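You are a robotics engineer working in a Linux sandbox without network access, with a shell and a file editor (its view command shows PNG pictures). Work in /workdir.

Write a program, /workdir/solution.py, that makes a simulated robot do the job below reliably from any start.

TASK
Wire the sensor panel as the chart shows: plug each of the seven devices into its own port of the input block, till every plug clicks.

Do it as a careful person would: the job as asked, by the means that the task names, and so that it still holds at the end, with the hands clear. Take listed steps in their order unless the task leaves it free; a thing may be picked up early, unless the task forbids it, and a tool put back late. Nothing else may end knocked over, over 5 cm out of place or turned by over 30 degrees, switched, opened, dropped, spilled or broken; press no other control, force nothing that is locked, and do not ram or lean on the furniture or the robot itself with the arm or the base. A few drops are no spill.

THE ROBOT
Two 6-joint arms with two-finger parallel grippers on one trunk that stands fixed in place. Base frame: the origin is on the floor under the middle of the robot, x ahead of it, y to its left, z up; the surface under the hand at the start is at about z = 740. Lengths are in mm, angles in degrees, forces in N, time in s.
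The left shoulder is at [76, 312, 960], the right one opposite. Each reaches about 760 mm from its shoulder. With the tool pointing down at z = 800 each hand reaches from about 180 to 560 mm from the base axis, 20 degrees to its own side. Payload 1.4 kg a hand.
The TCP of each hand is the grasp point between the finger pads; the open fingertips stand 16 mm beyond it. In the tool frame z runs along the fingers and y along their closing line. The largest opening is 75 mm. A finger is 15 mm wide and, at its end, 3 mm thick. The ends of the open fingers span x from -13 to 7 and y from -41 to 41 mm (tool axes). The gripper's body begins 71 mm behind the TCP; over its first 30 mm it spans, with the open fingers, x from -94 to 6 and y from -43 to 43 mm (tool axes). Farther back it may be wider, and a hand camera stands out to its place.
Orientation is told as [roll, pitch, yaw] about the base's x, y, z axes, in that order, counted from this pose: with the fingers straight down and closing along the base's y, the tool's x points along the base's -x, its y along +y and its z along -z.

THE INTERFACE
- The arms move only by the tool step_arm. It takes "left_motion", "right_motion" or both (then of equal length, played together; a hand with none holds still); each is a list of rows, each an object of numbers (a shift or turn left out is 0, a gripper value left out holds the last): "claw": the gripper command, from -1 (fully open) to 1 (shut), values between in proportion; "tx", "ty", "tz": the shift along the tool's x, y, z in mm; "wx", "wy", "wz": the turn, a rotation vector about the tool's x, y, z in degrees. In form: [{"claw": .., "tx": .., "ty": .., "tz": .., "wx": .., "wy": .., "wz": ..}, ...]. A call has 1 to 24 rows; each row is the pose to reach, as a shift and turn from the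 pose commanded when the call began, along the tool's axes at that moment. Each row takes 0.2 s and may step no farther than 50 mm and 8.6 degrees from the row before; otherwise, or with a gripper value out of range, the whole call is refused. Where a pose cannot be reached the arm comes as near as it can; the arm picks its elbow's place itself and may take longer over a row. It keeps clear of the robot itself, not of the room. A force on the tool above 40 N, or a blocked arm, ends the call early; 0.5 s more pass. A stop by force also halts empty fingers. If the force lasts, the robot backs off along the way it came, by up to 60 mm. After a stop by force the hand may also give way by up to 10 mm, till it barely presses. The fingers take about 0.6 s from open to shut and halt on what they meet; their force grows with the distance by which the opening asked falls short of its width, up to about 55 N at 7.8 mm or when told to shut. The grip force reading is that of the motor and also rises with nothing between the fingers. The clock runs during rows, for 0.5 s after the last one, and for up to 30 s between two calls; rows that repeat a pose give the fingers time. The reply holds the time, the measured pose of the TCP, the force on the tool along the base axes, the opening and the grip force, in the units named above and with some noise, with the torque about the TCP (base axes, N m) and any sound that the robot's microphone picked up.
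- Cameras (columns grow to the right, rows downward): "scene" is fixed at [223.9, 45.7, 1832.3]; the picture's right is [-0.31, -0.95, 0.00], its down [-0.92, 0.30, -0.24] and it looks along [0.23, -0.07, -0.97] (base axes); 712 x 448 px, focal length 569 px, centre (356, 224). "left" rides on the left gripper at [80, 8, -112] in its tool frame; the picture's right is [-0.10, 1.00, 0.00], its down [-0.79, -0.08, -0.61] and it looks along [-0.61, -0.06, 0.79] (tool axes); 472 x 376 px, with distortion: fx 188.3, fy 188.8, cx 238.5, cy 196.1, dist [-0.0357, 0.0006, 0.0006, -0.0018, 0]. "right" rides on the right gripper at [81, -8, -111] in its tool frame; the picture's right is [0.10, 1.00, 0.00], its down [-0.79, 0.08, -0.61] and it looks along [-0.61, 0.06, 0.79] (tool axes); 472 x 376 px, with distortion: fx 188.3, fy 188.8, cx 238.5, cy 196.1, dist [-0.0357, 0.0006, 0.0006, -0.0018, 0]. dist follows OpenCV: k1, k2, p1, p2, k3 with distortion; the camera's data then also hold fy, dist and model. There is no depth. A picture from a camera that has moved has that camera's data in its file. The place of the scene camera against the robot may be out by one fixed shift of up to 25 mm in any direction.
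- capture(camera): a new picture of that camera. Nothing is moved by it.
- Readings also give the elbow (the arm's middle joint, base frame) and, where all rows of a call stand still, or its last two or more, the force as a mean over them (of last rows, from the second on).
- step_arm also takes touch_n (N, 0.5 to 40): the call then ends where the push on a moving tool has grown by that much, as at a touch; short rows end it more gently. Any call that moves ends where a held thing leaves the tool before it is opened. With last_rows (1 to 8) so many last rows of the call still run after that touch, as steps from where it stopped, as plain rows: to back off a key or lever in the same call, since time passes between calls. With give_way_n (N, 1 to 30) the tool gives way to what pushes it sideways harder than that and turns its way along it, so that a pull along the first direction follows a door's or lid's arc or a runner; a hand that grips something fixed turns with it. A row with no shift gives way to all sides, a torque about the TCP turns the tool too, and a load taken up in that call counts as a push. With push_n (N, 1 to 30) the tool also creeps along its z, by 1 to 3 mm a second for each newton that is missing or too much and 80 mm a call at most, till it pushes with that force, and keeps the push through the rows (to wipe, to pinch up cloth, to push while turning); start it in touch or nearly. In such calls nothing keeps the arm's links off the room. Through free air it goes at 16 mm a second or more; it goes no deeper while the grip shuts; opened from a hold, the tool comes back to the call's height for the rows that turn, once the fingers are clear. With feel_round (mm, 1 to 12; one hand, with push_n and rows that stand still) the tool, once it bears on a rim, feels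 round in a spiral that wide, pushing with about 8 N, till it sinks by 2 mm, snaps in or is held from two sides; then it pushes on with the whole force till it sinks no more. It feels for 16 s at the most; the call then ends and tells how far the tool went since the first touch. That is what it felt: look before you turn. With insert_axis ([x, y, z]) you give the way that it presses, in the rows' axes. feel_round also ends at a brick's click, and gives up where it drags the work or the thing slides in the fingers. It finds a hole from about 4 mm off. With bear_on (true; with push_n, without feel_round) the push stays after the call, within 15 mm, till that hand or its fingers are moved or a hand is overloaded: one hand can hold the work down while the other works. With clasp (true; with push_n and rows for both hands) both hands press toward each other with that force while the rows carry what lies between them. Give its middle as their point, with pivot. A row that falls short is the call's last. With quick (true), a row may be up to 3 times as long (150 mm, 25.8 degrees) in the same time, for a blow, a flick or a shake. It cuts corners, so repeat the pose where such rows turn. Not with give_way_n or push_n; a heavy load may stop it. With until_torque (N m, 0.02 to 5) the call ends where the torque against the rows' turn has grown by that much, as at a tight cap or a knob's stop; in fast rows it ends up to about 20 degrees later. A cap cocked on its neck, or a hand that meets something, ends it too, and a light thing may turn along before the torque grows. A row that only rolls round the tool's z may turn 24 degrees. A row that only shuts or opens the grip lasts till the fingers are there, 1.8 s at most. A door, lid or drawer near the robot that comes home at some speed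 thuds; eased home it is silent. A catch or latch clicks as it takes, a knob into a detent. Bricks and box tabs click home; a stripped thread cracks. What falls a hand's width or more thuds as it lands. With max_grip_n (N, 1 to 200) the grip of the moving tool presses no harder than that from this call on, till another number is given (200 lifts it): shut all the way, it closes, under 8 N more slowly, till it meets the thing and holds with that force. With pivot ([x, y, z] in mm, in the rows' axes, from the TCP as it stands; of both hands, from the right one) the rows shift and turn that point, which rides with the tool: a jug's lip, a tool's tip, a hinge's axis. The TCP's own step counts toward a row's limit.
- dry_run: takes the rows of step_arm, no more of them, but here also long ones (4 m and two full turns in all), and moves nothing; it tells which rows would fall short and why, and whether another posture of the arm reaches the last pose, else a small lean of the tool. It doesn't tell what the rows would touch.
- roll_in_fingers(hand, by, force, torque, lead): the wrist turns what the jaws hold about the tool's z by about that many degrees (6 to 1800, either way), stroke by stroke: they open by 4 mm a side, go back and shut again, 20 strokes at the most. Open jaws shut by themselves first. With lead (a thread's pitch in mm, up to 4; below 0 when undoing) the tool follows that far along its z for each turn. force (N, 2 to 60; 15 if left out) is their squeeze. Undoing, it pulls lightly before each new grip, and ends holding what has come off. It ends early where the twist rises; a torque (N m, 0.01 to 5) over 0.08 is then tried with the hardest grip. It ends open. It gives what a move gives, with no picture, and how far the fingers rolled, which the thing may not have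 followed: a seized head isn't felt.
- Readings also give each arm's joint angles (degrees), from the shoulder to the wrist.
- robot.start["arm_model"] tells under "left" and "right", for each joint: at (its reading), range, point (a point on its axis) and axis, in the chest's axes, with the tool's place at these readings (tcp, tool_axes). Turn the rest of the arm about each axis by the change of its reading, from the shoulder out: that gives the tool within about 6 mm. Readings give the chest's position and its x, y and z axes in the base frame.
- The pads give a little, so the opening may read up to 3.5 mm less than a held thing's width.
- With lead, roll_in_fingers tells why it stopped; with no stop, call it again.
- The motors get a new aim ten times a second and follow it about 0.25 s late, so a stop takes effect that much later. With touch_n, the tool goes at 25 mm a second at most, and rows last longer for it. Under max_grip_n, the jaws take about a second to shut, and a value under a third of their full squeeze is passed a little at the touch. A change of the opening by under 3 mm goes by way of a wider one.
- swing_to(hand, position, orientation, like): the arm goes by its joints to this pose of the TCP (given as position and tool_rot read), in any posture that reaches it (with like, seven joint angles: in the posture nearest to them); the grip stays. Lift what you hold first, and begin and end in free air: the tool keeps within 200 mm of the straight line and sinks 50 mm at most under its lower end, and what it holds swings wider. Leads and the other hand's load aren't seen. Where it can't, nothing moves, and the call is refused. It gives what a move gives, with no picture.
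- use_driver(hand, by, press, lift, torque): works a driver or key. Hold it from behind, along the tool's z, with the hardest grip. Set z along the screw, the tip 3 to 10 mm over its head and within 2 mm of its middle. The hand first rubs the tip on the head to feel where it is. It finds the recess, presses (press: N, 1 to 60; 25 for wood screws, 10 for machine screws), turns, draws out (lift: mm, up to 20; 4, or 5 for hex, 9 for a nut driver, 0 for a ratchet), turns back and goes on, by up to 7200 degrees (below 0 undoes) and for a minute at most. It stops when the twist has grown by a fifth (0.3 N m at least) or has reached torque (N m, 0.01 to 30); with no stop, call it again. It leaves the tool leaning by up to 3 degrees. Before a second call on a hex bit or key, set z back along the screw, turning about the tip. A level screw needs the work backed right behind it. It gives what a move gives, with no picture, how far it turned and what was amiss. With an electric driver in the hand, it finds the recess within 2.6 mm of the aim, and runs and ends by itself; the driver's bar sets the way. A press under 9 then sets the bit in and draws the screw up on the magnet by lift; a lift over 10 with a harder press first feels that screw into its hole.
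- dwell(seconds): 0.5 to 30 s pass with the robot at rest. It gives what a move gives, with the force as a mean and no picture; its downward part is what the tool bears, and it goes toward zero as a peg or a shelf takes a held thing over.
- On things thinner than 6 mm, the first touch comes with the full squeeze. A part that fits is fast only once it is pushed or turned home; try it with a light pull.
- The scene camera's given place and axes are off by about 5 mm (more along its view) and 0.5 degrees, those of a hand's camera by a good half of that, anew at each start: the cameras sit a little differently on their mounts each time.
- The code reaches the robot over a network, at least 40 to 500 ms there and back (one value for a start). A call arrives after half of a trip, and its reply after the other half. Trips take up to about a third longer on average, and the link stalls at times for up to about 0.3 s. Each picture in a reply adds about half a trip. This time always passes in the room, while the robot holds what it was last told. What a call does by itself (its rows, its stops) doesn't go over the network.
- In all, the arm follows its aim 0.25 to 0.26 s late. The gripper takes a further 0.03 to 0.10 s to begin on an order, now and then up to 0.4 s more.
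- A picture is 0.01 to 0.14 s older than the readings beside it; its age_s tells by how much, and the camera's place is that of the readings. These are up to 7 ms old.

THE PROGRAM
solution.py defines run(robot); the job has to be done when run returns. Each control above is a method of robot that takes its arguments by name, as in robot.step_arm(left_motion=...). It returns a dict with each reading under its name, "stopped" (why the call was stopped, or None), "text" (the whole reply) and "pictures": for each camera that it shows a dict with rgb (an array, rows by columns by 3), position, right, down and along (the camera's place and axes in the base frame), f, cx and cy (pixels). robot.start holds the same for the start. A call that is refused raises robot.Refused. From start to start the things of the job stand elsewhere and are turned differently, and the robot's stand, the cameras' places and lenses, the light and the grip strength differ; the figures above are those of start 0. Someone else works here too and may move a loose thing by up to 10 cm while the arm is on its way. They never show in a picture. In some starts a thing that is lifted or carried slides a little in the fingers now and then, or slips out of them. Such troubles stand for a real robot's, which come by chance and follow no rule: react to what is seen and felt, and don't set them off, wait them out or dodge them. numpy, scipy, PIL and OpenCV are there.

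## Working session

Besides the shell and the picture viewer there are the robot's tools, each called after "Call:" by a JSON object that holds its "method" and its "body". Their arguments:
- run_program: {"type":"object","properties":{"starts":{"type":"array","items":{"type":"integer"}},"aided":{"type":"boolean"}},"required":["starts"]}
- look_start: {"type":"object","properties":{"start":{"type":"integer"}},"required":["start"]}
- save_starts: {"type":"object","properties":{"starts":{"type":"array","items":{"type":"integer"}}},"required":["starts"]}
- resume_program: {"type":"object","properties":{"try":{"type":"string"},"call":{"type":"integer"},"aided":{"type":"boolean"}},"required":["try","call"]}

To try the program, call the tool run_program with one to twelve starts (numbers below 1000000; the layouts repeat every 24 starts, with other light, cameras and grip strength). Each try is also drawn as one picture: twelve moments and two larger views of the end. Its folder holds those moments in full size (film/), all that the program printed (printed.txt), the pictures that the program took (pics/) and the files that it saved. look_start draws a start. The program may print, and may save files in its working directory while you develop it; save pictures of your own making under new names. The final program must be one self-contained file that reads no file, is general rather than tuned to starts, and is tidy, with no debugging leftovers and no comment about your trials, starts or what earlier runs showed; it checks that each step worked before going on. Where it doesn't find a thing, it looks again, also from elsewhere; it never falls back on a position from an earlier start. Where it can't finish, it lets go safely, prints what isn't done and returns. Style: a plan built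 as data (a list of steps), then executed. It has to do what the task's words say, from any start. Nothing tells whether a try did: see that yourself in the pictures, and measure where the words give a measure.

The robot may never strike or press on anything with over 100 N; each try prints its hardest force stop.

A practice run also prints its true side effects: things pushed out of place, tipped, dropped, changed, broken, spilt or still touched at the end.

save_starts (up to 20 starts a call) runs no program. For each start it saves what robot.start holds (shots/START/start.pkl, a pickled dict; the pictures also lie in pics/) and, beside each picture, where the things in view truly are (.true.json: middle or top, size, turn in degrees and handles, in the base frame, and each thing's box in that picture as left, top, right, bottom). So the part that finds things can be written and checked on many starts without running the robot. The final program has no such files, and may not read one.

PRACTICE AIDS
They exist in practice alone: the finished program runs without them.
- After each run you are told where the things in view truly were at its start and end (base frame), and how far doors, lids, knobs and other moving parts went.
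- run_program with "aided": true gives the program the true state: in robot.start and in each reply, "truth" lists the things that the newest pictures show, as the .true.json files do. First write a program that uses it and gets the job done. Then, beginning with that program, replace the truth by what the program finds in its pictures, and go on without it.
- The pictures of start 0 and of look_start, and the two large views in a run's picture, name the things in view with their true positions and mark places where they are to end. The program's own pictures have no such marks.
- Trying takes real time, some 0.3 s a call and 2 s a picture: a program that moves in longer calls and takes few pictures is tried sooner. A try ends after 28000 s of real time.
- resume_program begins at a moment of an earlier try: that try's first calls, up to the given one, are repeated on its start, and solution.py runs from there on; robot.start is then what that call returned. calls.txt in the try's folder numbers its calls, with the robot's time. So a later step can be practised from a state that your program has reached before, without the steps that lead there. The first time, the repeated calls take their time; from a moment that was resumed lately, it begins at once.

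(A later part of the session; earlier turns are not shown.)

```bash
cd /workdir && wc -l src/* && cat src/j_fitting.py
```

```text
   10 src/0_head.py
    6 src/1_job_data.py
   98 src/a_geometry.py
  149 src/b_view.py
   91 src/c_panel.py
   52 src/d_hand.py
  209 src/e_plugs.py
   44 src/f_chain.py
  258 src/g_arm.py
  105 src/h_bench.py
  273 src/i_planning.py
  104 src/j_fitting.py
  425 src/k_job.py
 1824 total


# ---------------------------------------------------------------- getting a plug into a socket

class Fitting:
    """A held plug at a socket. Places are told from the socket's mouth: ahead, sideways, up."""

    def __init__(self, arm, held, yaw, mouth, plugged):
        self.arm, self.held, self.yaw, self.mouth, self.plugged = arm, held, yaw, mouth, plugged

    def tip(self):
        return rot(UP, -self.yaw) @ (placed(self.arm.tool(), self.held.tip) - self.mouth)

    def tool_for(self, tip, give=0.0, lean=None):
        held = self.held if lean is None else swivelled(self.held, lean)
        return upright(held, self.yaw, self.mouth + rot(UP, self.yaw) @ tip, give)

    def press_along(self, goal, speed, rub=0.0):
        self.arm.line(goal, speed=speed, free=False, pressing=(self.held.tip, rub * heading(self.yaw) - TOUCH * UP))
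        self.arm.look(self.plugged)

    def find_mouth(self, give):
        """The camera can't tell well how far ahead the plug is. So its nose is set on the near rim and slid on till it drops in."""
        arm = self.arm
        for behind, aside in ((7, 0), (9.5, 0), (4, 1.5), (7, -1.5)):
            above = self.tool_for([-behind, aside, 6], give)
            arm.line(above, speed=0.3)
            arm.look(self.plugged)
            arm.settle(above, self.held.tip, [2.5, 1.0, 2.5], 2)
            note('before', 'yaw', self.yaw, 'give', give, 'tip', self.tip()) #DEV
            truth('before', arm, self.held) #DEV
            arm.line(shifted(above, -8 * UP), speed=0.08, free=False)
            rim = self.tip()[2]
            self.press_along(self.tool_for([6, aside, rim - 0.7], give), 0.015, RUB)
            ahead, sideways, height = self.tip()
            note('lowered tip', self.tip(), 'rim', rim.round(1)) #DEV
            truth('lowered', arm, self.held) #DEV
            if -5 < ahead < 5.5 and abs(sideways) < 4 and -10.5 < height < min(rim - 2.3, -2.3):
                return True
            self.withdraw()
        return False

    def told_lean(self):
        """How the plug must lean in the fingers for its nose to be in the middle of the socket."""
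        T, back = self.arm.tool(), back_of(self.held)
        run = (self.mouth - placed(T, self.held.at(back)))[:2]
        x, _, z = [*run, -math.sqrt(max(back ** 2 - run @ run, 1))] @ T[:3, :3]
        return math.degrees(math.atan2(x, z))

    def stand_up(self, lean):
        """Raises the wrist while the socket holds the nose, so that the plug turns to this lean in a light grip.

        Tells whether the socket still bears the plug.
        """
        self.arm.grip(0, max_grip_n=LIGHT_GRIP)
        behind, depth = 4.5, self.tip()[2] - 1
        for _ in range(3):
            self.press_along(self.tool_for([-behind, 0, depth], lean=lean), 0.15)
            self.held = swivelled(self.held, self.told_lean())
            note('stood up, lean', round(lean_of(self.held)), 'tip', self.tip(), 'gap', self.arm.gap) #DEV
            truth('stood', self.arm, self.held) #DEV
            if lean_of(self.held) < lean + 4 or self.tip()[2] < -14:
                break
            behind += 0.6 * (lean_of(self.held) - lean)
        self.arm.grip(0, max_grip_n=200)
        return self.tip()[2] > -14

    def push(self, force, gives):
        """Pushes while rocking the hand to each of these angles, till the plug clicks. Tells whether it did."""
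        arm = self.arm
        for give in gives:
            if LATCHING not in arm.heard and self.tip()[2] > -19:
                arm.ease_to(arm.leaning(self.tool_for([0, 0, self.tip()[2] - 3], give), self.held.tip, -force * UP), 8)
                note('pressed', give, 'F', _DEV['last'][arm.side + '_ft_force'], 'tip', self.tip(), LATCHING in arm.heard) #DEV
                truth('pressed', arm, self.held, True) #DEV
        arm.relax()
        return LATCHING in arm.heard

    def push_home(self):
        """A plug only latches upright, and how it leans in the fingers is known to a few degrees at best."""
        surprise = self.told_lean() - lean_of(self.held)
        self.held = swivelled(self.held, lean_of(self.held) + surprise - np.clip(surprise, -7, 1))
        note('lean', round(lean_of(self.held)), 'surprise', round(surprise)) #DEV
        if lean_of(self.held) > PUSH_LEAN + 6 and not self.stand_up(PUSH_LEAN - 2):
            return False
        if self.push(PUSH, [1, 6]) or self.push(HARD_PUSH, [3]):
            return True
        return self.tip()[2] > -14 and self.stand_up(PUSH_LEAN - 9) and self.push(HARD_PUSH, [3, 9, 15, -3])

    def withdraw(self):
        """Draws the plug clear of the socket, pulling harder while it sticks. Tells whether it came out."""
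        arm, heard = self.arm, set(self.arm.heard)
        for pull in (3, 10, 16, 22, 28):
            arm.ease_to(arm.leaning(self.tool_for([0, 0, self.tip()[2] + 6], 3), self.held.tip, pull * UP), 5)
            note('pulled', pull, self.tip()) #DEV
            if self.tip()[2] > 2:
                break
        clear = self.tip()[2] > 2
        if clear:
            arm.line(self.tool_for([0, 0, ABOVE_SOCKET]), speed=0.3, free=False)
        else:
            arm.relax()
        arm.heard = heard
        return clear
```

```bash
cd /workdir && cat src/k_job.py
```

```text
# ---------------------------------------------------------------- the job

class Setback(Exception):
    """An attempt has failed; the step starts again from what the pictures show."""


class NothingToTake(Setback):
    """The pictures show no plug that will do."""


# Places to look from, for the left hand (the right one mirrors them): yaw, tilt, position.
REST, FIRST_REST = (0, 0, (-200, 430, 230)), (0, 0, (-200, 312, 230))
FIRST_VIEWS = [(45, -5, (-40, 140, 200)), (90, -20, (10, 130, 170)), (0, 10, (-40, 80, 150)), (-40, 40, (-40, 170, 130)),
               (20, 0, (-80, 100, 220)), (60, -10, (0, 60, 210))]
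SURVEY = [(-10, 25, (-110, 260, 185)), (70, -20, (-120, 260, 185)), (95, -20, (50, 260, 185)), (-60, 15, (10, 290, 185))]
ARCH_VIEWS = [(-15, 35, (-140, 140, 205))]
WIDE_VIEWS = [(45, 15, (10, 330, 200)), (80, 5, (-120, 330, 200)), (60, -20, (-140, 70, 230)), (-70, -5, (-130, 120, 230)), (-20, 15, (-50, 80, 235))]
ATTEMPTS, PATIENCE = 14, 4


def link(links, a, others):
    """The best evidence that a cable joins this plug or socket to one of the others."""
    return max([0.0] + [links.get(pair, 0.0) for b in others for pair in ((a, b), (b, a))])


def free_end(socket, plugs, links, bystanders):
    """Of these plugs the one, if any, whose cable leads to the socket. It has moved since its lead was lifted."""
    tail, ties = standing(socket).at(PLUG_LENGTH), {}
    for plug in plugs:
        if np.linalg.norm(plug.at(PLUG_LENGTH) - tail) < CABLE_LENGTH:
            unmoved = any(np.linalg.norm(plug.at(30) - other.at(30)) < 10 and plug.axis @ other.axis > 0.9 for other in bystanders)
            ties[plug] = (link(links, plug, [socket]) - 0.7 * link(links, plug, plugs) + 0.3 * plug.score
                          - cdist([tail], plug.cable).min() / 300 - 0.6 * unmoved)
    note('ties', [(p.at(33).round(), round(t, 2)) for p, t in ties.items()]) #DEV
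    return [plug for plug in ties if ties[plug] == max(ties.values()) and ties[plug] > -0.35]


def free_leads(plugs, links, sockets):
    """Those of the plugs whose lead has no end in a socket; those whose other end is in sight, if there are any."""
    plugs = [plug for plug in plugs if link(links, plug, sockets) <= max(0.3, link(links, plug, plugs))]
    return [plug for plug in plugs if link(links, plug, plugs) > 0.2] or plugs


def station(arm, yaw, tilt, position):
    return pose(tool_axes(arm.sign * yaw, tilt), np.multiply(position, [1, arm.sign, 1]))


class Job:

    def __init__(self, robot):
        self.arms = {side: Arm(robot, side) for side in ('left', 'right')}
        self.bench = Bench()
        self.views = []
        self.held = None        # the plug in the working hand, in the tool's frame

    def arm_at(self, socket):
        return self.arms['left' if SOCKETS[socket][1] > 0 else 'right']

    # ---- getting about

    def look(self, arm):
        return arm.look(self.bench.plugged)

    def go(self, arm, goal, gap=None, mate=None, speed=1.0):
        """Takes the hand round the obstacles to the goal; `mate` holds the other end of its lead. Tells whether it got there."""
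        path = route(arm, self.bench, goal, gap, self.held, mate)
        arrived = path is not None and not arm.follow(path, gap, speed)['cut']
        if self.held and arm.gap < 1.5:
            self.held = None
            raise Setback('the lead has slipped out of the fingers')
        return arrived

    def rest(self, side):
        arm = self.arms[side]
        goal = station(arm, *(REST if arm.sightings else FIRST_REST))
        if apart(arm.tool(), goal)[0] > 80:
            self.bench.arrange()
            if not self.go(arm, goal):
                arm.line(shifted(arm.tool(), 60 * UP), speed=0.5)
                q = arm.joints_for(goal, arm.rest)
                if not self.go(arm, goal) and q is not None:
                    arm.follow([q])
        return apart(arm.tool(), goal)[0] < 100

    def make_way_for(self, arm):
        self.rest('left' if arm.side == 'right' else 'right')

    def find_panel(self, side):
        """Learns where the panel is for this arm, and where the fingers are for its camera."""
        arm, views = self.arms[side], []
        for place in FIRST_VIEWS:
            q = arm.joints_for(station(arm, *place), arm.rest)
            if q is None:
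                continue
            arm.follow([q], MAX_GAP)
            if not arm.sightings:
                view = arm.snapshot()
                T, share, _ = find_panel(view, TABLE_Z)
                note('first lock', share, inv(T @ inv(view.told))[:3, 3]) #DEV
                if share < 0.6:
                    continue
                panel = view.told @ inv(T)
                turn = math.degrees(math.atan2(panel[1, 0], panel[0, 0]))
                arm.base = inv(pose(rot(UP, turn), [*panel[:2, 3], TABLE_Z]))
            views.append(self.look(arm))
            if len(arm.sightings) >= 4:
                break
        self.bench.note_table([view for view in views if view.locked])
        return len(arm.sightings) >= 2 and arm.find_fingers(views)

    def survey(self, arm, colours, places):
        """Looks over this arm's side of the table. Gives the loose plugs, and for each the evidence of where its cable ends."""
        bench = self.bench
        bench.arrange()
        if apart(arm.tool(), station(arm, *places[-1]))[0] < apart(arm.tool(), station(arm, *places[0]))[0]:
            places = places[::-1]
        self.views = []
        for place in places:
            if self.go(arm, station(arm, *place), 0.0):
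                self.views.append(self.look(arm))
        if len(self.views) < 2:
            raise Setback('the hand cannot get to look at the table')
        bench.note_table(self.views)
        area = Bench.CELLS[bench.top & (arm.sign * Bench.CELLS[..., 1] > -40)][:, :2]
        bench.loose[arm.sign], links = [], {}
        for colour in colours:
            plugs = find_plugs(self.views, colour, area, [standing(socket) for socket in bench.plugged])
            sockets = [socket for socket in bench.plugged if colour_of(socket) == colour and not any(socket in pair for pair in bench.arches)]
            ends, names = plugs + [standing(socket) for socket in sockets], plugs + sockets
            for name, plug in zip(names, ends):
                endings, loose_end = trace_cable(self.views, plug, ends)
                links.update({(name, names[number]): evidence for number, (evidence, _) in endings.items()})
                plug.cable = max(endings.values(), key=lambda ending: ending[0], default=loose_end)[1]
            bench.loose[arm.sign] += plugs
        number = {plug: i for i, plug in enumerate(bench.loose[arm.sign])} #DEV
        note('survey', [(i, p.colour[0], round(p.score, 2), *p.at(33).round().astype(int), round(bearing_of(p.axis)), round(rise_of(p.axis))) for p, i in number.items()], {(number.get(a, a), number.get(b, b)): round(float(v), 2) for (a, b), v in links.items()}) #DEV
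        keep_scene(self, arm) #DEV
        return bench.loose[arm.sign], links

    def check_sockets(self, arm):
        """If a plug was heard to unlatch, it is one that the pictures miss, or else that of the device last worked on."""
        bench = self.bench
        plugged = [socket for socket in bench.plugged if self.arm_at(socket) is arm]
        empty = [socket for socket in plugged if plug_score(self.views, standing(socket)) < -0.44]
        if UNLATCHING in arm.heard:
            arm.heard.discard(UNLATCHING)
            bench.doubtful.update(empty or [socket for socket in plugged if socket in DEVICES][-1:])
        if bench.doubtful or empty: note('DOUBT', bench.doubtful, 'empty', empty) #DEV
        for socket in bench.doubtful.intersection(empty):
            bench.vacate(socket)

    # ---- handling a plug

    def choose(self, arm, plugs):
        """A plug and the best grip on it. Far leads go first."""
        choices = []
        for plug in plugs:
            self.bench.arrange(but=plug)
            best = None
            for grips in (low_grips, top_grips, turned_grips, cable_grips):
                best = best_grip(arm, self.bench, grips(plug), best.cost if best else 50) or best
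            choices += [(best.cost - 5 * plug.score - plug.tip[0] / 30, plug, best)] if best else []
        note('choices', [(p.at(33)[:2].round(), g.way, round(g.cost, 1)) for _, p, g in choices]) #DEV
        if not choices:
            raise NothingToTake('no plug can be taken')
        note('chosen', min(choices, key=lambda choice: choice[0])[2].way) #DEV
        return min(choices, key=lambda choice: choice[0])[1:]

    def refit(self, arm, plug, grip, earlier_views):
        """Looks at the plug again, and gives the grip as it has to be now."""
        view = self.look(arm)
        if earlier_views:
            seen = fit_plug(earlier_views + [view] * 3, plug, 2.5, 6)
        else:
            seen = slide_plug(view, plug, unit([plug.axis, np.cross(plug.axis, UP)]), [3.0, 3.0], turn=6.0)
        note('refit', seen.at(30) - plug.at(30), round(bearing_of(seen.axis) - bearing_of(plug.axis)), round(rise_of(seen.axis)), round(seen.score, 2), round(plug_score([view], seen), 2)) #DEV
        if plug_score([view], seen) < 0.2:
            if grip.plug is plug:
                self.bench.bystanders += [plug] * (plug.score < 0.45)
                raise Setback('the plug is not where it was')
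            return grip
        R = Rotation.align_vectors([seen.axis], [plug.axis])[0].as_matrix()
        change = pose(R, seen.tip - R @ plug.tip) if grip.plug is plug else np.eye(4)
        plug.tip, plug.axis = seen.tip, seen.axis
        return replace(grip, tool=change @ grip.tool)

    def pick(self, arm, plug, grip):
        """Takes the plug and lifts it."""
        bench, on_plug = self.bench, grip.plug is plug
        bench.arrange()
        bench.failed_grips.append(grip.tool)
        if not self.go(arm, shifted(grip.tool, ABOVE_PLUG * UP), grip.gap):
            raise Setback('the way to the plug is blocked')
        grip = self.refit(arm, plug, grip, self.views)
        if not arm.line(shifted(grip.tool, 14 * UP), speed=0.4):
            raise Setback('the plug is out of reach')
        grip = self.refit(arm, plug, grip, [])
        arm.settle(shifted(grip.tool, 12 * UP), PAD, [2.5, 2.5, 6], 2)
        held = self.between_fingers(arm, grip, 2.0 * on_plug, self.touch_down(arm, grip.tool))
        arm.send([arm.leaning(arm.tool(), PAD, -1.5 * UP)] * 3, 0)
        arm.line(shifted(arm.tool(), 30 * UP), speed=0.5, gap=0)
        if on_plug:
            held = self.check_hold(arm, held)
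        elif arm.gap < 1.5:
            raise Setback('the cable is not in the fingers')
        bench.failed_grips.pop()
        bench.lift(plug)
        self.held = held

    def touch_down(self, arm, goal):
        """Lowers the hand to the goal, and on till the fingertips bear on the table if that is near. Tells whether it is."""
        spare = fingertip_height(goal, arm.gap)
        for deeper in spare + np.array([5, 10, 15]) if spare < 7 else [1]:
            arm.line(shifted(goal, -deeper * UP), speed=0.2, free=False)
            if arm.tool()[2, 3] > goal[2, 3] - deeper + 3.5:
                break
        return spare < 7

    def between_fingers(self, arm, grip, doubt, on_table):
        """Looks at the plug between the open fingers. Gives the pose in the tool's frame that it will have when they close."""
        view, plug = self.look(arm), grip.plug
        T = arm.tool()
        note('at grip, tool off', T[:3, 3] - grip.tool[:3, 3], 'tips', fingertip_height(T, arm.gap).round(1)) #DEV
        if T[2, 3] > grip.tool[2, 3] + 6.5:
            raise Setback('a finger stands on something')
        if doubt:
            seen = slide_plug(view, plug, unit([plug.axis, np.cross(plug.axis, UP)]), [doubt, 2.0], turn=doubt)
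            plug = seen if seen.score > 0.2 else plug
        if on_table:        # the touch tells the hand's height better than the pictures do
            T = shifted(T, -0.8 * np.clip(fingertip_height(T, arm.gap), -7, 3) * UP)
        lying = moved(plug, inv(T))
        axis = unit(lying.axis * [1, 0, 1])
        held = Plug(plug.colour, lying.at(grip.back) * [1, 0, 1] + grip.back * axis, axis)
        note('held back', round((held.tip - PAD) @ axis, 1), 'deep', round(np.cross(axis, held.tip - PAD)[1], 1), 'side', lying.at(grip.back)[1].round(1), 'lean', round(math.degrees(math.atan2(axis[0], axis[2]))), 'score', round(plug.score, 2)) #DEV
        truth('lying', arm, held) #DEV
        return held

    def check_hold(self, arm, held):
        """Looks how far the plug has slid along its axis; fails if it is not in the fingers."""
        view = self.look(arm)
        T = view.T @ inv(arm.mount)
        seen = moved(slide_plug(view, moved(held, T), (T[:3, :3] @ held.axis)[None], [5.0]), inv(T))
        note('hold gap', arm.gap, 'slide', round((seen.tip - held.tip) @ held.axis, 1), 'score', round(seen.score, 2), 'tip', seen.tip) #DEV
        truth('hold', arm, seen) #DEV
        if not 10 < arm.gap < 18.5:
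            raise Setback('the plug is not in the fingers')
        return seen if seen.score > 0.25 else replace(held, score=seen.score)

    def pull_out(self, arm, socket):
        """Takes hold of the plug that stands in the socket and draws it out."""
        bench, plug, axis = self.bench, standing(socket), rot([0, 1, 0], PUSH_LEAN - 2) @ UP
        held = Plug(plug.colour, PAD + GRIP_BACK * axis, axis)
        note('PULL OUT', socket) #DEV
        bench.arrange(vacant=socket)
        yaws = [yaw for yaw, _ in approaches(arm, bench, held, socket)[:3]]
        bench.arrange()
        for yaw in yaws:
            goal = upright(held, yaw, plug.tip)
            if self.go(arm, backed_off(goal, yaw), OPEN_GAP):
                break
        else:
            raise Setback('the way to the plug is blocked')
        self.look(arm)
        arm.line(goal, speed=0.3, free=False)
        self.look(arm)
        arm.settle(goal, PAD, [2, 2, 2], 2)
        held = self.between_fingers(arm, Grip(plug, GRIP_BACK, goal), 0, False)
        arm.grip(0)
        if arm.gap < 10:
            bench.vacate(socket)
            raise Setback('the socket is empty')
        if not Fitting(arm, held, yaw, SOCKETS[socket], bench.plugged).withdraw():
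            bench.doubtful.discard(socket)
            raise Setback('the plug is fast after all')
        self.held = self.check_hold(arm, held)
        bench.vacate(socket)

    def lay_out(self, arm, socket):
        """Lets the lead's free end dangle, and sets it down where the way to the socket will leave it easy to take."""
        watch('picked', self, arm) #DEV
        goal = hang_pose(arm, self.bench, self.held, socket)
        if goal is not None and self.go(arm, goal):
            watch('hung', self, arm) #DEV
            arm.line(shifted(goal, -75 * UP), speed=0.2)
            watch('sunk', self, arm) #DEV

    def insert(self, arm, socket, mate, gap):
        """Carries the held plug, which the fingers closed on to this gap, to the socket, pushes it home and lets go of it."""
        bench, mouth, taken = self.bench, SOCKETS[socket], self.held
        for yaw, give in approaches(arm, bench, taken, socket)[:3]:
            if self.go(arm, upright(taken, yaw, mouth + ABOVE_SOCKET * UP, give), mate=mate, speed=0.6):
                break
        else:
            raise Setback('the way to the socket is blocked')
        watch('hover', self, arm) #DEV
        held = self.held = self.check_hold(arm, taken)
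        if arm.gap < gap - 0.25 or held.score < 0.1 or not -2.7 < back_of(held) - back_of(taken) < 1.8:
            raise Setback('the plug has moved in the fingers')
        arm.heard.discard(LATCHING)
        fitting = Fitting(arm, held, yaw, mouth, bench.plugged)
        latched = fitting.find_mouth(give) and fitting.push_home()
        if not latched and fitting.withdraw() and arm.gap > 10:
            raise Setback('the plug does not go in')
        bench.plugged.append(socket)
        self.held = None
        arm.grip(RELEASE_GAP)
        arm.line(backed_off(arm.tool(), yaw), speed=0.5)
        if not latched:
            bench.doubtful.add(socket)
            raise Setback('the plug has not clicked, and has not come back with the hand')

    def put_away(self, arm, mate=None):
        """Lays whatever the hand holds on the table, and lets go; `mate` holds the lead's other end, if any does."""
        if self.held and arm.gap > 1.5:
            goal = lay_down_pose(arm, self.bench, self.held, tethered_spots(arm, mate) if mate else open_spots(arm))
            path = None if goal is None else route(arm, self.bench, shifted(goal, 25 * UP), None, self.held, mate)
            if path is not None and not arm.follow(path, speed=0.6)['cut']:
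                arm.line(goal, speed=0.3, free=False)
        self.held = None
        arm.grip(OPEN_GAP)
        arm.line(shifted(arm.tool(), 45 * UP), speed=0.5)

    # ---- steps

    def plug_in(self, arm, pair, places):
        """Sets one plug of a pair's lead: a doubtful one, else the device's, else the port's."""
        bench, colour = self.bench, colour_of(pair[0])
        colours = {colour_of(device) for device, port in WIRING if self.arm_at(device) is arm and port not in bench.plugged}
        plugs, links = self.survey(arm, sorted(colours | {colour}), places + ARCH_VIEWS * (pair[0] in bench.plugged))
        self.check_sockets(arm)
        socket, mate = sorted(pair, key=lambda socket: (socket not in bench.doubtful, socket in bench.plugged))
        mate = mate if mate in bench.plugged else None
        if bench.is_fast(socket):
            return
        note('=== STEP', [socket]) #DEV
        try:
            if socket in bench.doubtful:
                self.pull_out(arm, socket)
            else:
                wanted = [plug for plug in plugs if plug.colour == colour]
                wanted = free_end(mate, wanted, links, bench.bystanders) if mate else free_leads(wanted, links, bench.plugged)
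                self.pick(arm, *self.choose(arm, wanted))
            gap = arm.gap
            if not fits_socket(self.held):
                raise Setback('the grip is not fit for a socket')
            if not mate:
                socket, bench.bystanders = pair[0], list(plugs)
                self.lay_out(arm, socket)
            self.insert(arm, socket, mate, gap)
        except Setback as setback:
            note('SETBACK', socket, setback) #DEV
            self.put_away(arm, mate)
            raise
        if mate:
            bench.arches[pair] = arch(*map(standing, pair))

    def connect(self, *pair):
        """Joins a device to its port. If the lead's second end proves too hard to get, the first is drawn out to begin afresh."""
        arm, bench = self.arm_at(pair[0]), self.bench
        trouble, unseen = 0, False
        for _ in range(ATTEMPTS):
            if all(map(bench.is_fast, pair)) and UNLATCHING not in arm.heard:
                break
            if not trouble:
                bench.forget_tries()
            self.make_way_for(arm)
            try:
                self.plug_in(arm, pair, SURVEY + WIDE_VIEWS * unseen)
                trouble, unseen = 0, False
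            except Setback as setback:
                unseen = isinstance(setback, NothingToTake)
                trouble += 2 if unseen else 1
            ends = [socket for socket in pair if socket in bench.plugged]
            if trouble >= PATIENCE and len(ends) == 1 and bench.is_fast(ends[0]):
                trouble, unseen = 0, False
                bench.doubtful.update(ends)
            elif trouble >= PATIENCE and unseen:
                break
        return all(map(bench.is_fast, pair))

    def relay(self, side):
        """If the other arm lacks a lead and this one has it, lays it in front of the panel on the other's side."""
        arm, bench = self.arms[side], self.bench
        lacking = {colour_of(device) for device, port in WIRING if self.arm_at(device) is not arm and not {device, port} & set(bench.plugged)}
        for _ in range(3 if lacking else 0):
            self.make_way_for(arm)
            try:
                plugs, links = self.survey(arm, sorted(lacking), SURVEY + WIDE_VIEWS)
                self.pick(arm, *self.choose(arm, free_leads(plugs, links, bench.plugged)))
                goal = lay_down_pose(arm, bench, self.held, relay_spots(arm))
                if goal is None or not any(self.go(arm, shifted(goal, [0, 190 * arm.sign, height])) for height in (250, 170)):
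                    raise Setback('the way to the other side is blocked')
                if arm.line(shifted(goal, 25 * UP), speed=0.4) and arm.line(goal, speed=0.3, free=False):
                    self.held = None
                    self.put_away(arm)
                    return True
                raise Setback('the lead could not be laid down')
            except NothingToTake:
                break
            except Setback as setback:
                note('SETBACK', 'relay', setback) #DEV
                self.put_away(arm)
        return not lacking


SIDES = ['left', 'right']
CLEAR = [(Job.rest, side) for side in SIDES]
FIND = [(step, side) for side in SIDES for step in (Job.find_panel, Job.rest)]
WIRE = [(Job.connect, device, port) for device, port in WIRING] + CLEAR
RELAY = [(Job.relay, side) for side in SIDES]
PLAN = CLEAR + FIND + WIRE + RELAY + WIRE + WIRE      # a step that has nothing left to do moves nothing


def run(robot):
    job = Job(robot)
    for step, *arguments in PLAN:
        note('=== STEP', step.__name__, arguments) #DEV
        if not step(job, *arguments) and step is Job.find_panel:
            print('The panel was not found.')
            break
    for device, port in WIRING:
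        if not (job.bench.is_fast(device) and job.bench.is_fast(port)):
            print('Not done:', device, 'to port', port)
```

```bash
cd /workdir && cat src/g_arm.py src/1_job_data.py src/0_head.py
```

```text
class Arm:
    """One arm. Its readings are off by degrees, so each picture of the panel teaches a model of where it truly is.

    Poses that go in and out of this class are true ones, in the panel's frame.
    """

    LINK_MASS = np.array([1.5, 1.0, 0.45, 0.35, 0.8])
    YIELD = np.degrees(1 / np.array([80, 80, 80, 40, 10, 10]))      # degrees per N m
    BEAM_FRONT, BEAM_Z = 174.0, 850.0       # the beam that carries the arms, in the base frame
    IDLE_FRICTION = np.array([0.42, 0.33, 0.38, 0.68, 0.72, 0.78])      # degrees by which an unloaded joint trails its aim
    # Prior spread of the model: the panel's place; each joint's offset, flex under load and play; the camera's mount.
    SPREAD = np.r_[25, 25, 8, 0.008, 0.008, 0.08, np.radians([1, 1.5, 1.5, 3, 3, 3]), np.radians([0.01, 0.15, 0.3, 0.8, 0.8, 0.01]),
                   np.radians([0.15] * 6), [1.5] * 3, [0.005] * 3]

    def __init__(self, robot, side):
        self.robot, self.side, self.sign = robot, side, 1 if side == 'left' else -1
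        self.chain = Chain(robot.start, side)
        self.base = pose(np.eye(3), [-AHEAD, 0, -TABLE_Z])      # the robot's base in the panel's frame
        self.model, self.sightings, self.drift = np.zeros(len(self.SPREAD)), [], np.zeros(6)
        self.sag, self.stickiness = np.zeros(6), np.ones(6)
        self.table_level = 120.0
        self.aim, self.aim_is_sure, self.heard = None, False, set()
        self.take(robot.start)
        self.rest = np.array([0.0, 20, 115, 60, 90, 0])
        self.told_mount = self.mount = inv(self.reading) @ View(robot.start['pictures'][side]).told

    def listen(self, reply):
        self.heard |= {sound for sound in (LATCHING, UNLATCHING) if sound in reply['text']}

    def take(self, reply):
        self.listen(reply)
        turn = Rotation.from_euler('xyz', reply[self.side + '_tool_rot'], degrees=True).as_matrix()
        self.reading = pose(turn @ DOWN_POSE, reply[self.side + '_position'])
        self.aim = self.reading if self.aim is None else self.aim
        self.gap = reply[self.side + '_finger_gap']
        self.joints = list(reply[self.side + '_joint angles'])
        self.q = self.chain.solve(self.reading, np.array(self.joints)[Chain.JOINTS], 0)[0]
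        self.trail = self.chain.solve(self.aim, self.q, 0)[0] - self.q

    # ---- where the hand truly is

    def load(self, q):
        """Rough torque of the arm's weight on each joint."""
        F, P, A = self.chain.forward(q)
        lever = np.array([(P[1] + P[2]) / 2, (P[2] + P[3]) / 2, (P[3] + P[4]) / 2, P[4], 0.7 * P[5] + 0.3 * F[:3, 3]]) - P[:, None]
        reach = lever[..., 0] * A[:, None, 1] - lever[..., 1] * A[:, None, 0]
        return np.triu(reach, -1) @ self.LINK_MASS * 9.81e-3

    def camera(self, q, play, with_jacobian=False):
        m, load = self.model, self.load(q)
        F, P, A = self.chain.forward(q + np.degrees(m[6:12] + m[12:18] * load + m[18:24] * play))
        B = nudged(np.eye(4), m[:6]) @ self.base
        C = B @ F @ self.mount @ nudged(np.eye(4), m[24:])
        if not with_jacobian:
            return C
        A, R, eye, zero = A @ B[:3, :3].T, C[:3, :3], np.eye(3), np.zeros((3, 3))
        joints = np.vstack([np.cross(A, C[:3, 3] - placed(B, P)).T, A.T])
        return C, np.hstack([np.block([[eye, np.cross(eye, C[:3, 3] - m[:3]).T], [zero, eye]]),
                             joints, joints * load, joints * play, np.block([[R, zero], [zero, R]])])

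    def learn(self, T, information):
        covariance = 0.4 * np.linalg.inv(information + 1e-6 * np.eye(6)) + np.diag([0.5] * 3 + [0.003] * 3) ** 2
        self.sightings.append((self.q, self.play(), T, np.linalg.inv(covariance)))
        for _ in range(4 if len(self.sightings) < 4 else 1):
            H = np.diag(self.SPREAD ** -2.0)
            g = -H @ self.model
            for q, play, seen, weight in self.sightings[:8] + self.sightings[8:][-60:]:
                C, J = self.camera(q, play, True)
                error = difference(C, seen)
                weight = weight / (1 + (len(self.sightings) > 3) * (error @ weight @ error) / 25)
                H, g = H + J.T @ weight @ J, g + J.T @ weight @ error
            self.model = self.model + np.linalg.solve(H, g)

    def play(self):
        return np.clip(self.trail / 0.5, -1, 1)

    def tool(self, q=None):
        camera = self.camera(self.q, self.play()) if q is None else self.camera(q, np.zeros(6))
        return nudged(camera, self.drift) @ inv(self.mount)

    def joints_for(self, T, q=None, margin=4.0):
        """Joint readings that put the tool at T, or None."""
        q = self.q if q is None else q
        for allowed in (30, 5, 1):
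            q, miss = self.chain.solve(self.chain.forward(q)[0] @ inv(self.tool(q)) @ T, q, margin)
            if miss > allowed:
                return None
        return q if self.room(q) > min(0, self.room(self.q) - 1) else None

    def room(self, q):
        """How far elbow and wrist are from the table's side, where a wall may be, and the hand from the beam and the upper arm."""
        F, P, _ = self.chain.forward(q)
        wall = TABLE_HALF_WIDTH - (np.abs(placed(self.base, P[2:])[:, 1]) + [60, 47, 47, 47]).max()
        balls = hand_balls(0)[hand_balls(0)[:, 3] > 0]
        points, upper_arm = placed(F, balls[:, :3]), unit(P[2] - P[1])
        beam = np.hypot(np.maximum(points[:, 0] - self.BEAM_FRONT, 0), np.maximum(np.abs(points[:, 2] - self.BEAM_Z) - 17, 0))
        link = np.linalg.norm(points - P[1] - np.maximum((points - P[1]) @ upper_arm, 0)[:, None] * upper_arm, axis=1) - 47
        return min(wall, (np.minimum(beam, link) - balls[:, 3]).min())

    # ---- looking

    def snapshot(self):
        reply = self.robot.capture(camera=self.side)
        self.listen(reply)
        view = View(reply['pictures'][self.side])
        view.blind = view.cover(hand_silhouette(self.gap), 2, self.mount)
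        view.table_level = self.table_level = view.table_level or self.table_level
        q = self.chain.solve(view.told @ inv(self.told_mount), self.q, 0)[0]
        self.q, self.trail = q, self.trail + self.q - q
        return view

    def look(self, without=()):
        """A picture with the true pose of its camera; `without` names sockets that are plugged."""
        view = self.snapshot()
        expected = self.camera(self.q, self.play())
        if len(self.sightings) < 4:
            T, share, information = lock_on_panel(view, expected, without)
        else:
            spread = (3, 0.015) if len(self.sightings) < 8 else (1.2, 0.005)
            T, share, information = PANEL.track(view, expected, [5, 4, 3, 2, 2], spread, without)
            if 0 < share < 0.5:
                wider = PANEL.track(view, expected, [12, 10, 8, 6, 4, 3, 2, 2], (6, 0.03), without)
                T, share, information = wider if wider[1] > share + 0.15 else (T, share, information)
        view.locked, self.drift = share > (0.6 if len(self.sightings) < 4 else 0.42), np.zeros(6)
        if view.locked:
            self.learn(T, information)
            self.drift = difference(self.camera(self.q, self.play()), T)
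        view.T = nudged(self.camera(self.q, self.play()), self.drift)
        note(f'look {self.side} share {share:.2f} surprise', difference(expected, T) * [1, 1, 1, 57.3, 57.3, 57.3]); keep(self, view) #DEV
        return view

    def find_fingers(self, views):
        """Corrects the camera's mount from pictures of the open fingers. Tells whether they were seen."""
        outline, fits = finger_outline(self.gap), []
        for view in views:
            view.blind = np.zeros_like(view.blind)
            fits.append(outline.track(view, self.told_mount, [9, 8, 6, 5, 4, 3, 2, 2], (3, 0.004)))
        offsets = [difference(self.told_mount, T) for T, share, _ in fits if share > 0.6]
        note('fingers', [(round(f[1], 2), difference(self.told_mount, f[0])[:3]) for f in fits]) #DEV
        if offsets:
            self.mount = nudged(self.told_mount, np.median(offsets, 0))
        return bool(offsets)

    # ---- moving

    def confirm_aim(self):
        """Rows count from the robot's commanded pose, which no reading tells. A swing to where the hand is sets it."""
        angles = Rotation.from_matrix(self.reading[:3, :3] @ DOWN_POSE).as_euler('xyz', degrees=True)
        try:
            reply = self.robot.swing_to(hand=self.side, position=self.reading[:3, 3].tolist(), orientation=angles.tolist(), like=self.joints)
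        except self.robot.Refused as why:
            note('swing refused', why) #DEV
            return
        self.aim, self.aim_is_sure = self.reading, not reply['stopped']
        self.take(reply)

    def send(self, aims, gap=None, **options):
        """Plays the aims (poses as the robot reads them), split into rows of allowed length. Returns the last reply."""
        poses = [self.aim]
        for aim in aims:
            last, (mm, degrees) = poses[-1], apart(poses[-1], aim)
            parts = math.ceil(max(mm / 48, degrees / 8.3, 1e-6))
            poses += [between(last, aim, (i + 1) / parts) for i in range(parts)]
        for first in range(1, len(poses), 24):
            part = poses[first:first + 24]
            rows = [dict(zip(('tx', 'ty', 'tz', 'wx', 'wy', 'wz'), np.r_[D[:3, 3], np.degrees(rotvec(D[:3, :3]))].round(4).tolist()))
                    for D in inv(self.aim) @ np.array(part)]
            if gap is not None:
                rows = [{**row, 'claw': float(np.clip(1 - 2 * gap / MAX_GAP, -1, 1))} for row in rows]
            reply = self.robot.step_arm(**{self.side + '_motion': rows}, **options)
            reply['cut'] = bool(reply['stopped']) or 'out of reach' in reply['text']
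            self.aim, self.aim_is_sure = (None, False) if reply['cut'] else (part[-1], self.aim_is_sure)
            self.take(reply)
            if reply['cut']:
                break
        return reply

    def friction(self, q):
        """Degrees by which each joint trails a moving aim."""
        return self.stickiness * (self.IDLE_FRICTION + 0.16 * self.YIELD * np.abs(self.load(q)))

    def aim_at(self, q):
        return self.chain.forward(np.clip(q + self.sag, self.chain.low + 1, self.chain.high - 1))[0]

    def follow(self, path, gap=None, speed=1.0, free=True, pressing=None, **options):
        """Goes through the joint waypoints, each joint's aim leading by its friction.

        `free`: it ends in free air. `pressing`: a point of the tool and the force that it is to keep up.
        """
        if not self.aim_is_sure:
            self.confirm_aim()
        aims, before = [], self.q
        for q in path:
            step = q - before
            mm, degrees = apart(self.chain.forward(before)[0], self.chain.forward(q)[0])
            count = max(1, math.ceil(max(mm / 42, degrees / 7.5, np.abs(step).max() / 9) / speed))
            way = np.clip(step / 0.12, -1, 1)
            lead = way * self.friction(q) + (0 if pressing is None else self.bend(q, *pressing))
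            aims += [self.aim_at(before + share * step + lead) for share in np.arange(1, count + 1) / count]
            before = q
        reply = self.send(aims + aims[-1:], gap, **options)
        miss = np.clip(before - self.q, -1, 1)
        note('  follow', int(free), 'miss', before - self.q, 'way', way.round(), 'sag', self.sag, 'stick', self.stickiness, 'q', self.q.round(), 'F', reply[self.side + '_ft_force']); _dump(('move', dict(call=_DEV['calls'], side=self.side, free=free, cut=reply['cut'], q=self.q, goal=before, way=way, step=step, trail=self.trail, load=self.load(self.q), F=reply[self.side + '_ft_force']))) #DEV
        if free and not reply['cut']:
            self.sag = np.clip(0.9 * self.sag + 0.45 * miss, -1.5, 1.5)
            self.stickiness = np.clip(self.stickiness + 0.08 * miss * way, 0.6, 1.6)
        return reply

    def bend(self, q, point, force):
        """How far the joints' aims must lead for a `point` of the tool to press with this force: the joints are springs."""
        F, origins, axes = self.chain.forward(q)
        return self.YIELD * (np.cross(axes, placed(F, point) - origins) @ (self.base[:3, :3].T @ force)) / 1000

    def leaning(self, T, point, force):
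        """The aim that holds the tool at T while its `point` presses with this force. One too far off counts as blocked."""
        q = self.joints_for(T, margin=1.0)
        q = self.q if q is None else q
        bend = self.bend(q, point, force)
        lead = np.clip((q - self.q) / 0.5, -1, 1) * self.friction(q)
        aims = (self.aim_at(q + lead + share * bend) for share in np.arange(1, 0, -0.04))
        return next((aim for aim in aims if apart(aim, self.reading)[0] < 10 + 5 * max(np.linalg.norm(force), 20)), self.aim)

    def ease_to(self, aim, rows, **options):
        return self.send([between(self.aim, aim, share) for share in np.arange(1, rows + 1) / rows] + [aim] * 2, **options)

    def relax(self):
        return self.ease_to(self.aim_at(self.q), 3)

    def straight(self, A, B, q):
        """Joint waypoints along the straight line from A to B, or None."""
        path = []
        for T in glide(A, B, 40, 15):
            q = self.joints_for(T, q, margin=2.5)
            if q is None:
                return None
            path.append(q)
        return path

    def line(self, T, **options):
        """Goes straight to T. Tells whether the move ran to its end."""
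        path = self.straight(self.tool(), T, self.q)
        if path is None: note('line unreachable') #DEV
        return path is not None and not self.follow(path, **options)['cut']

    def settle(self, goal, point, allowed, tries):
        """Creeps up to the goal, until a point of the tool is off by less than `allowed` (ahead, sideways, up)."""
        across = unit(goal[:3, 1] * [1, 1, 0])
        for _ in range(tries):
            off = np.array([np.cross(across, UP), across, UP]) @ (placed(self.tool(), point) - placed(goal, point))
            note('settle', off) #DEV
            if (np.abs(off) < allowed).all():
                break
            self.line(goal, speed=0.3)

    def grip(self, gap, **options):
        return self.send([self.aim] * 3, gap, **options)

# The chart's rows: device, port. Far ports come first, so that the hand never has to reach past a plugged lead.
WIRING = [('NETWORK', 'NET'), ('SUPPLY', '24 V'), ('BIN B', '1'), ('VACUUM', '2'), ('BIN A', '3'), ('BIN C', '5'), ('NEST', '6')]

LATCHING, UNLATCHING = 'snap', 'pop'        # what the microphone tells
TABLE_Z, TABLE_HALF_WIDTH, AHEAD, MAX_GAP = 740.0, 545.0, 460.0, 75.0
import functools
import itertools
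import math
from dataclasses import dataclass, replace

import cv2
import numpy as np
from scipy.spatial import cKDTree
from scipy.spatial.distance import cdist
from scipy.spatial.transform import Rotation
```

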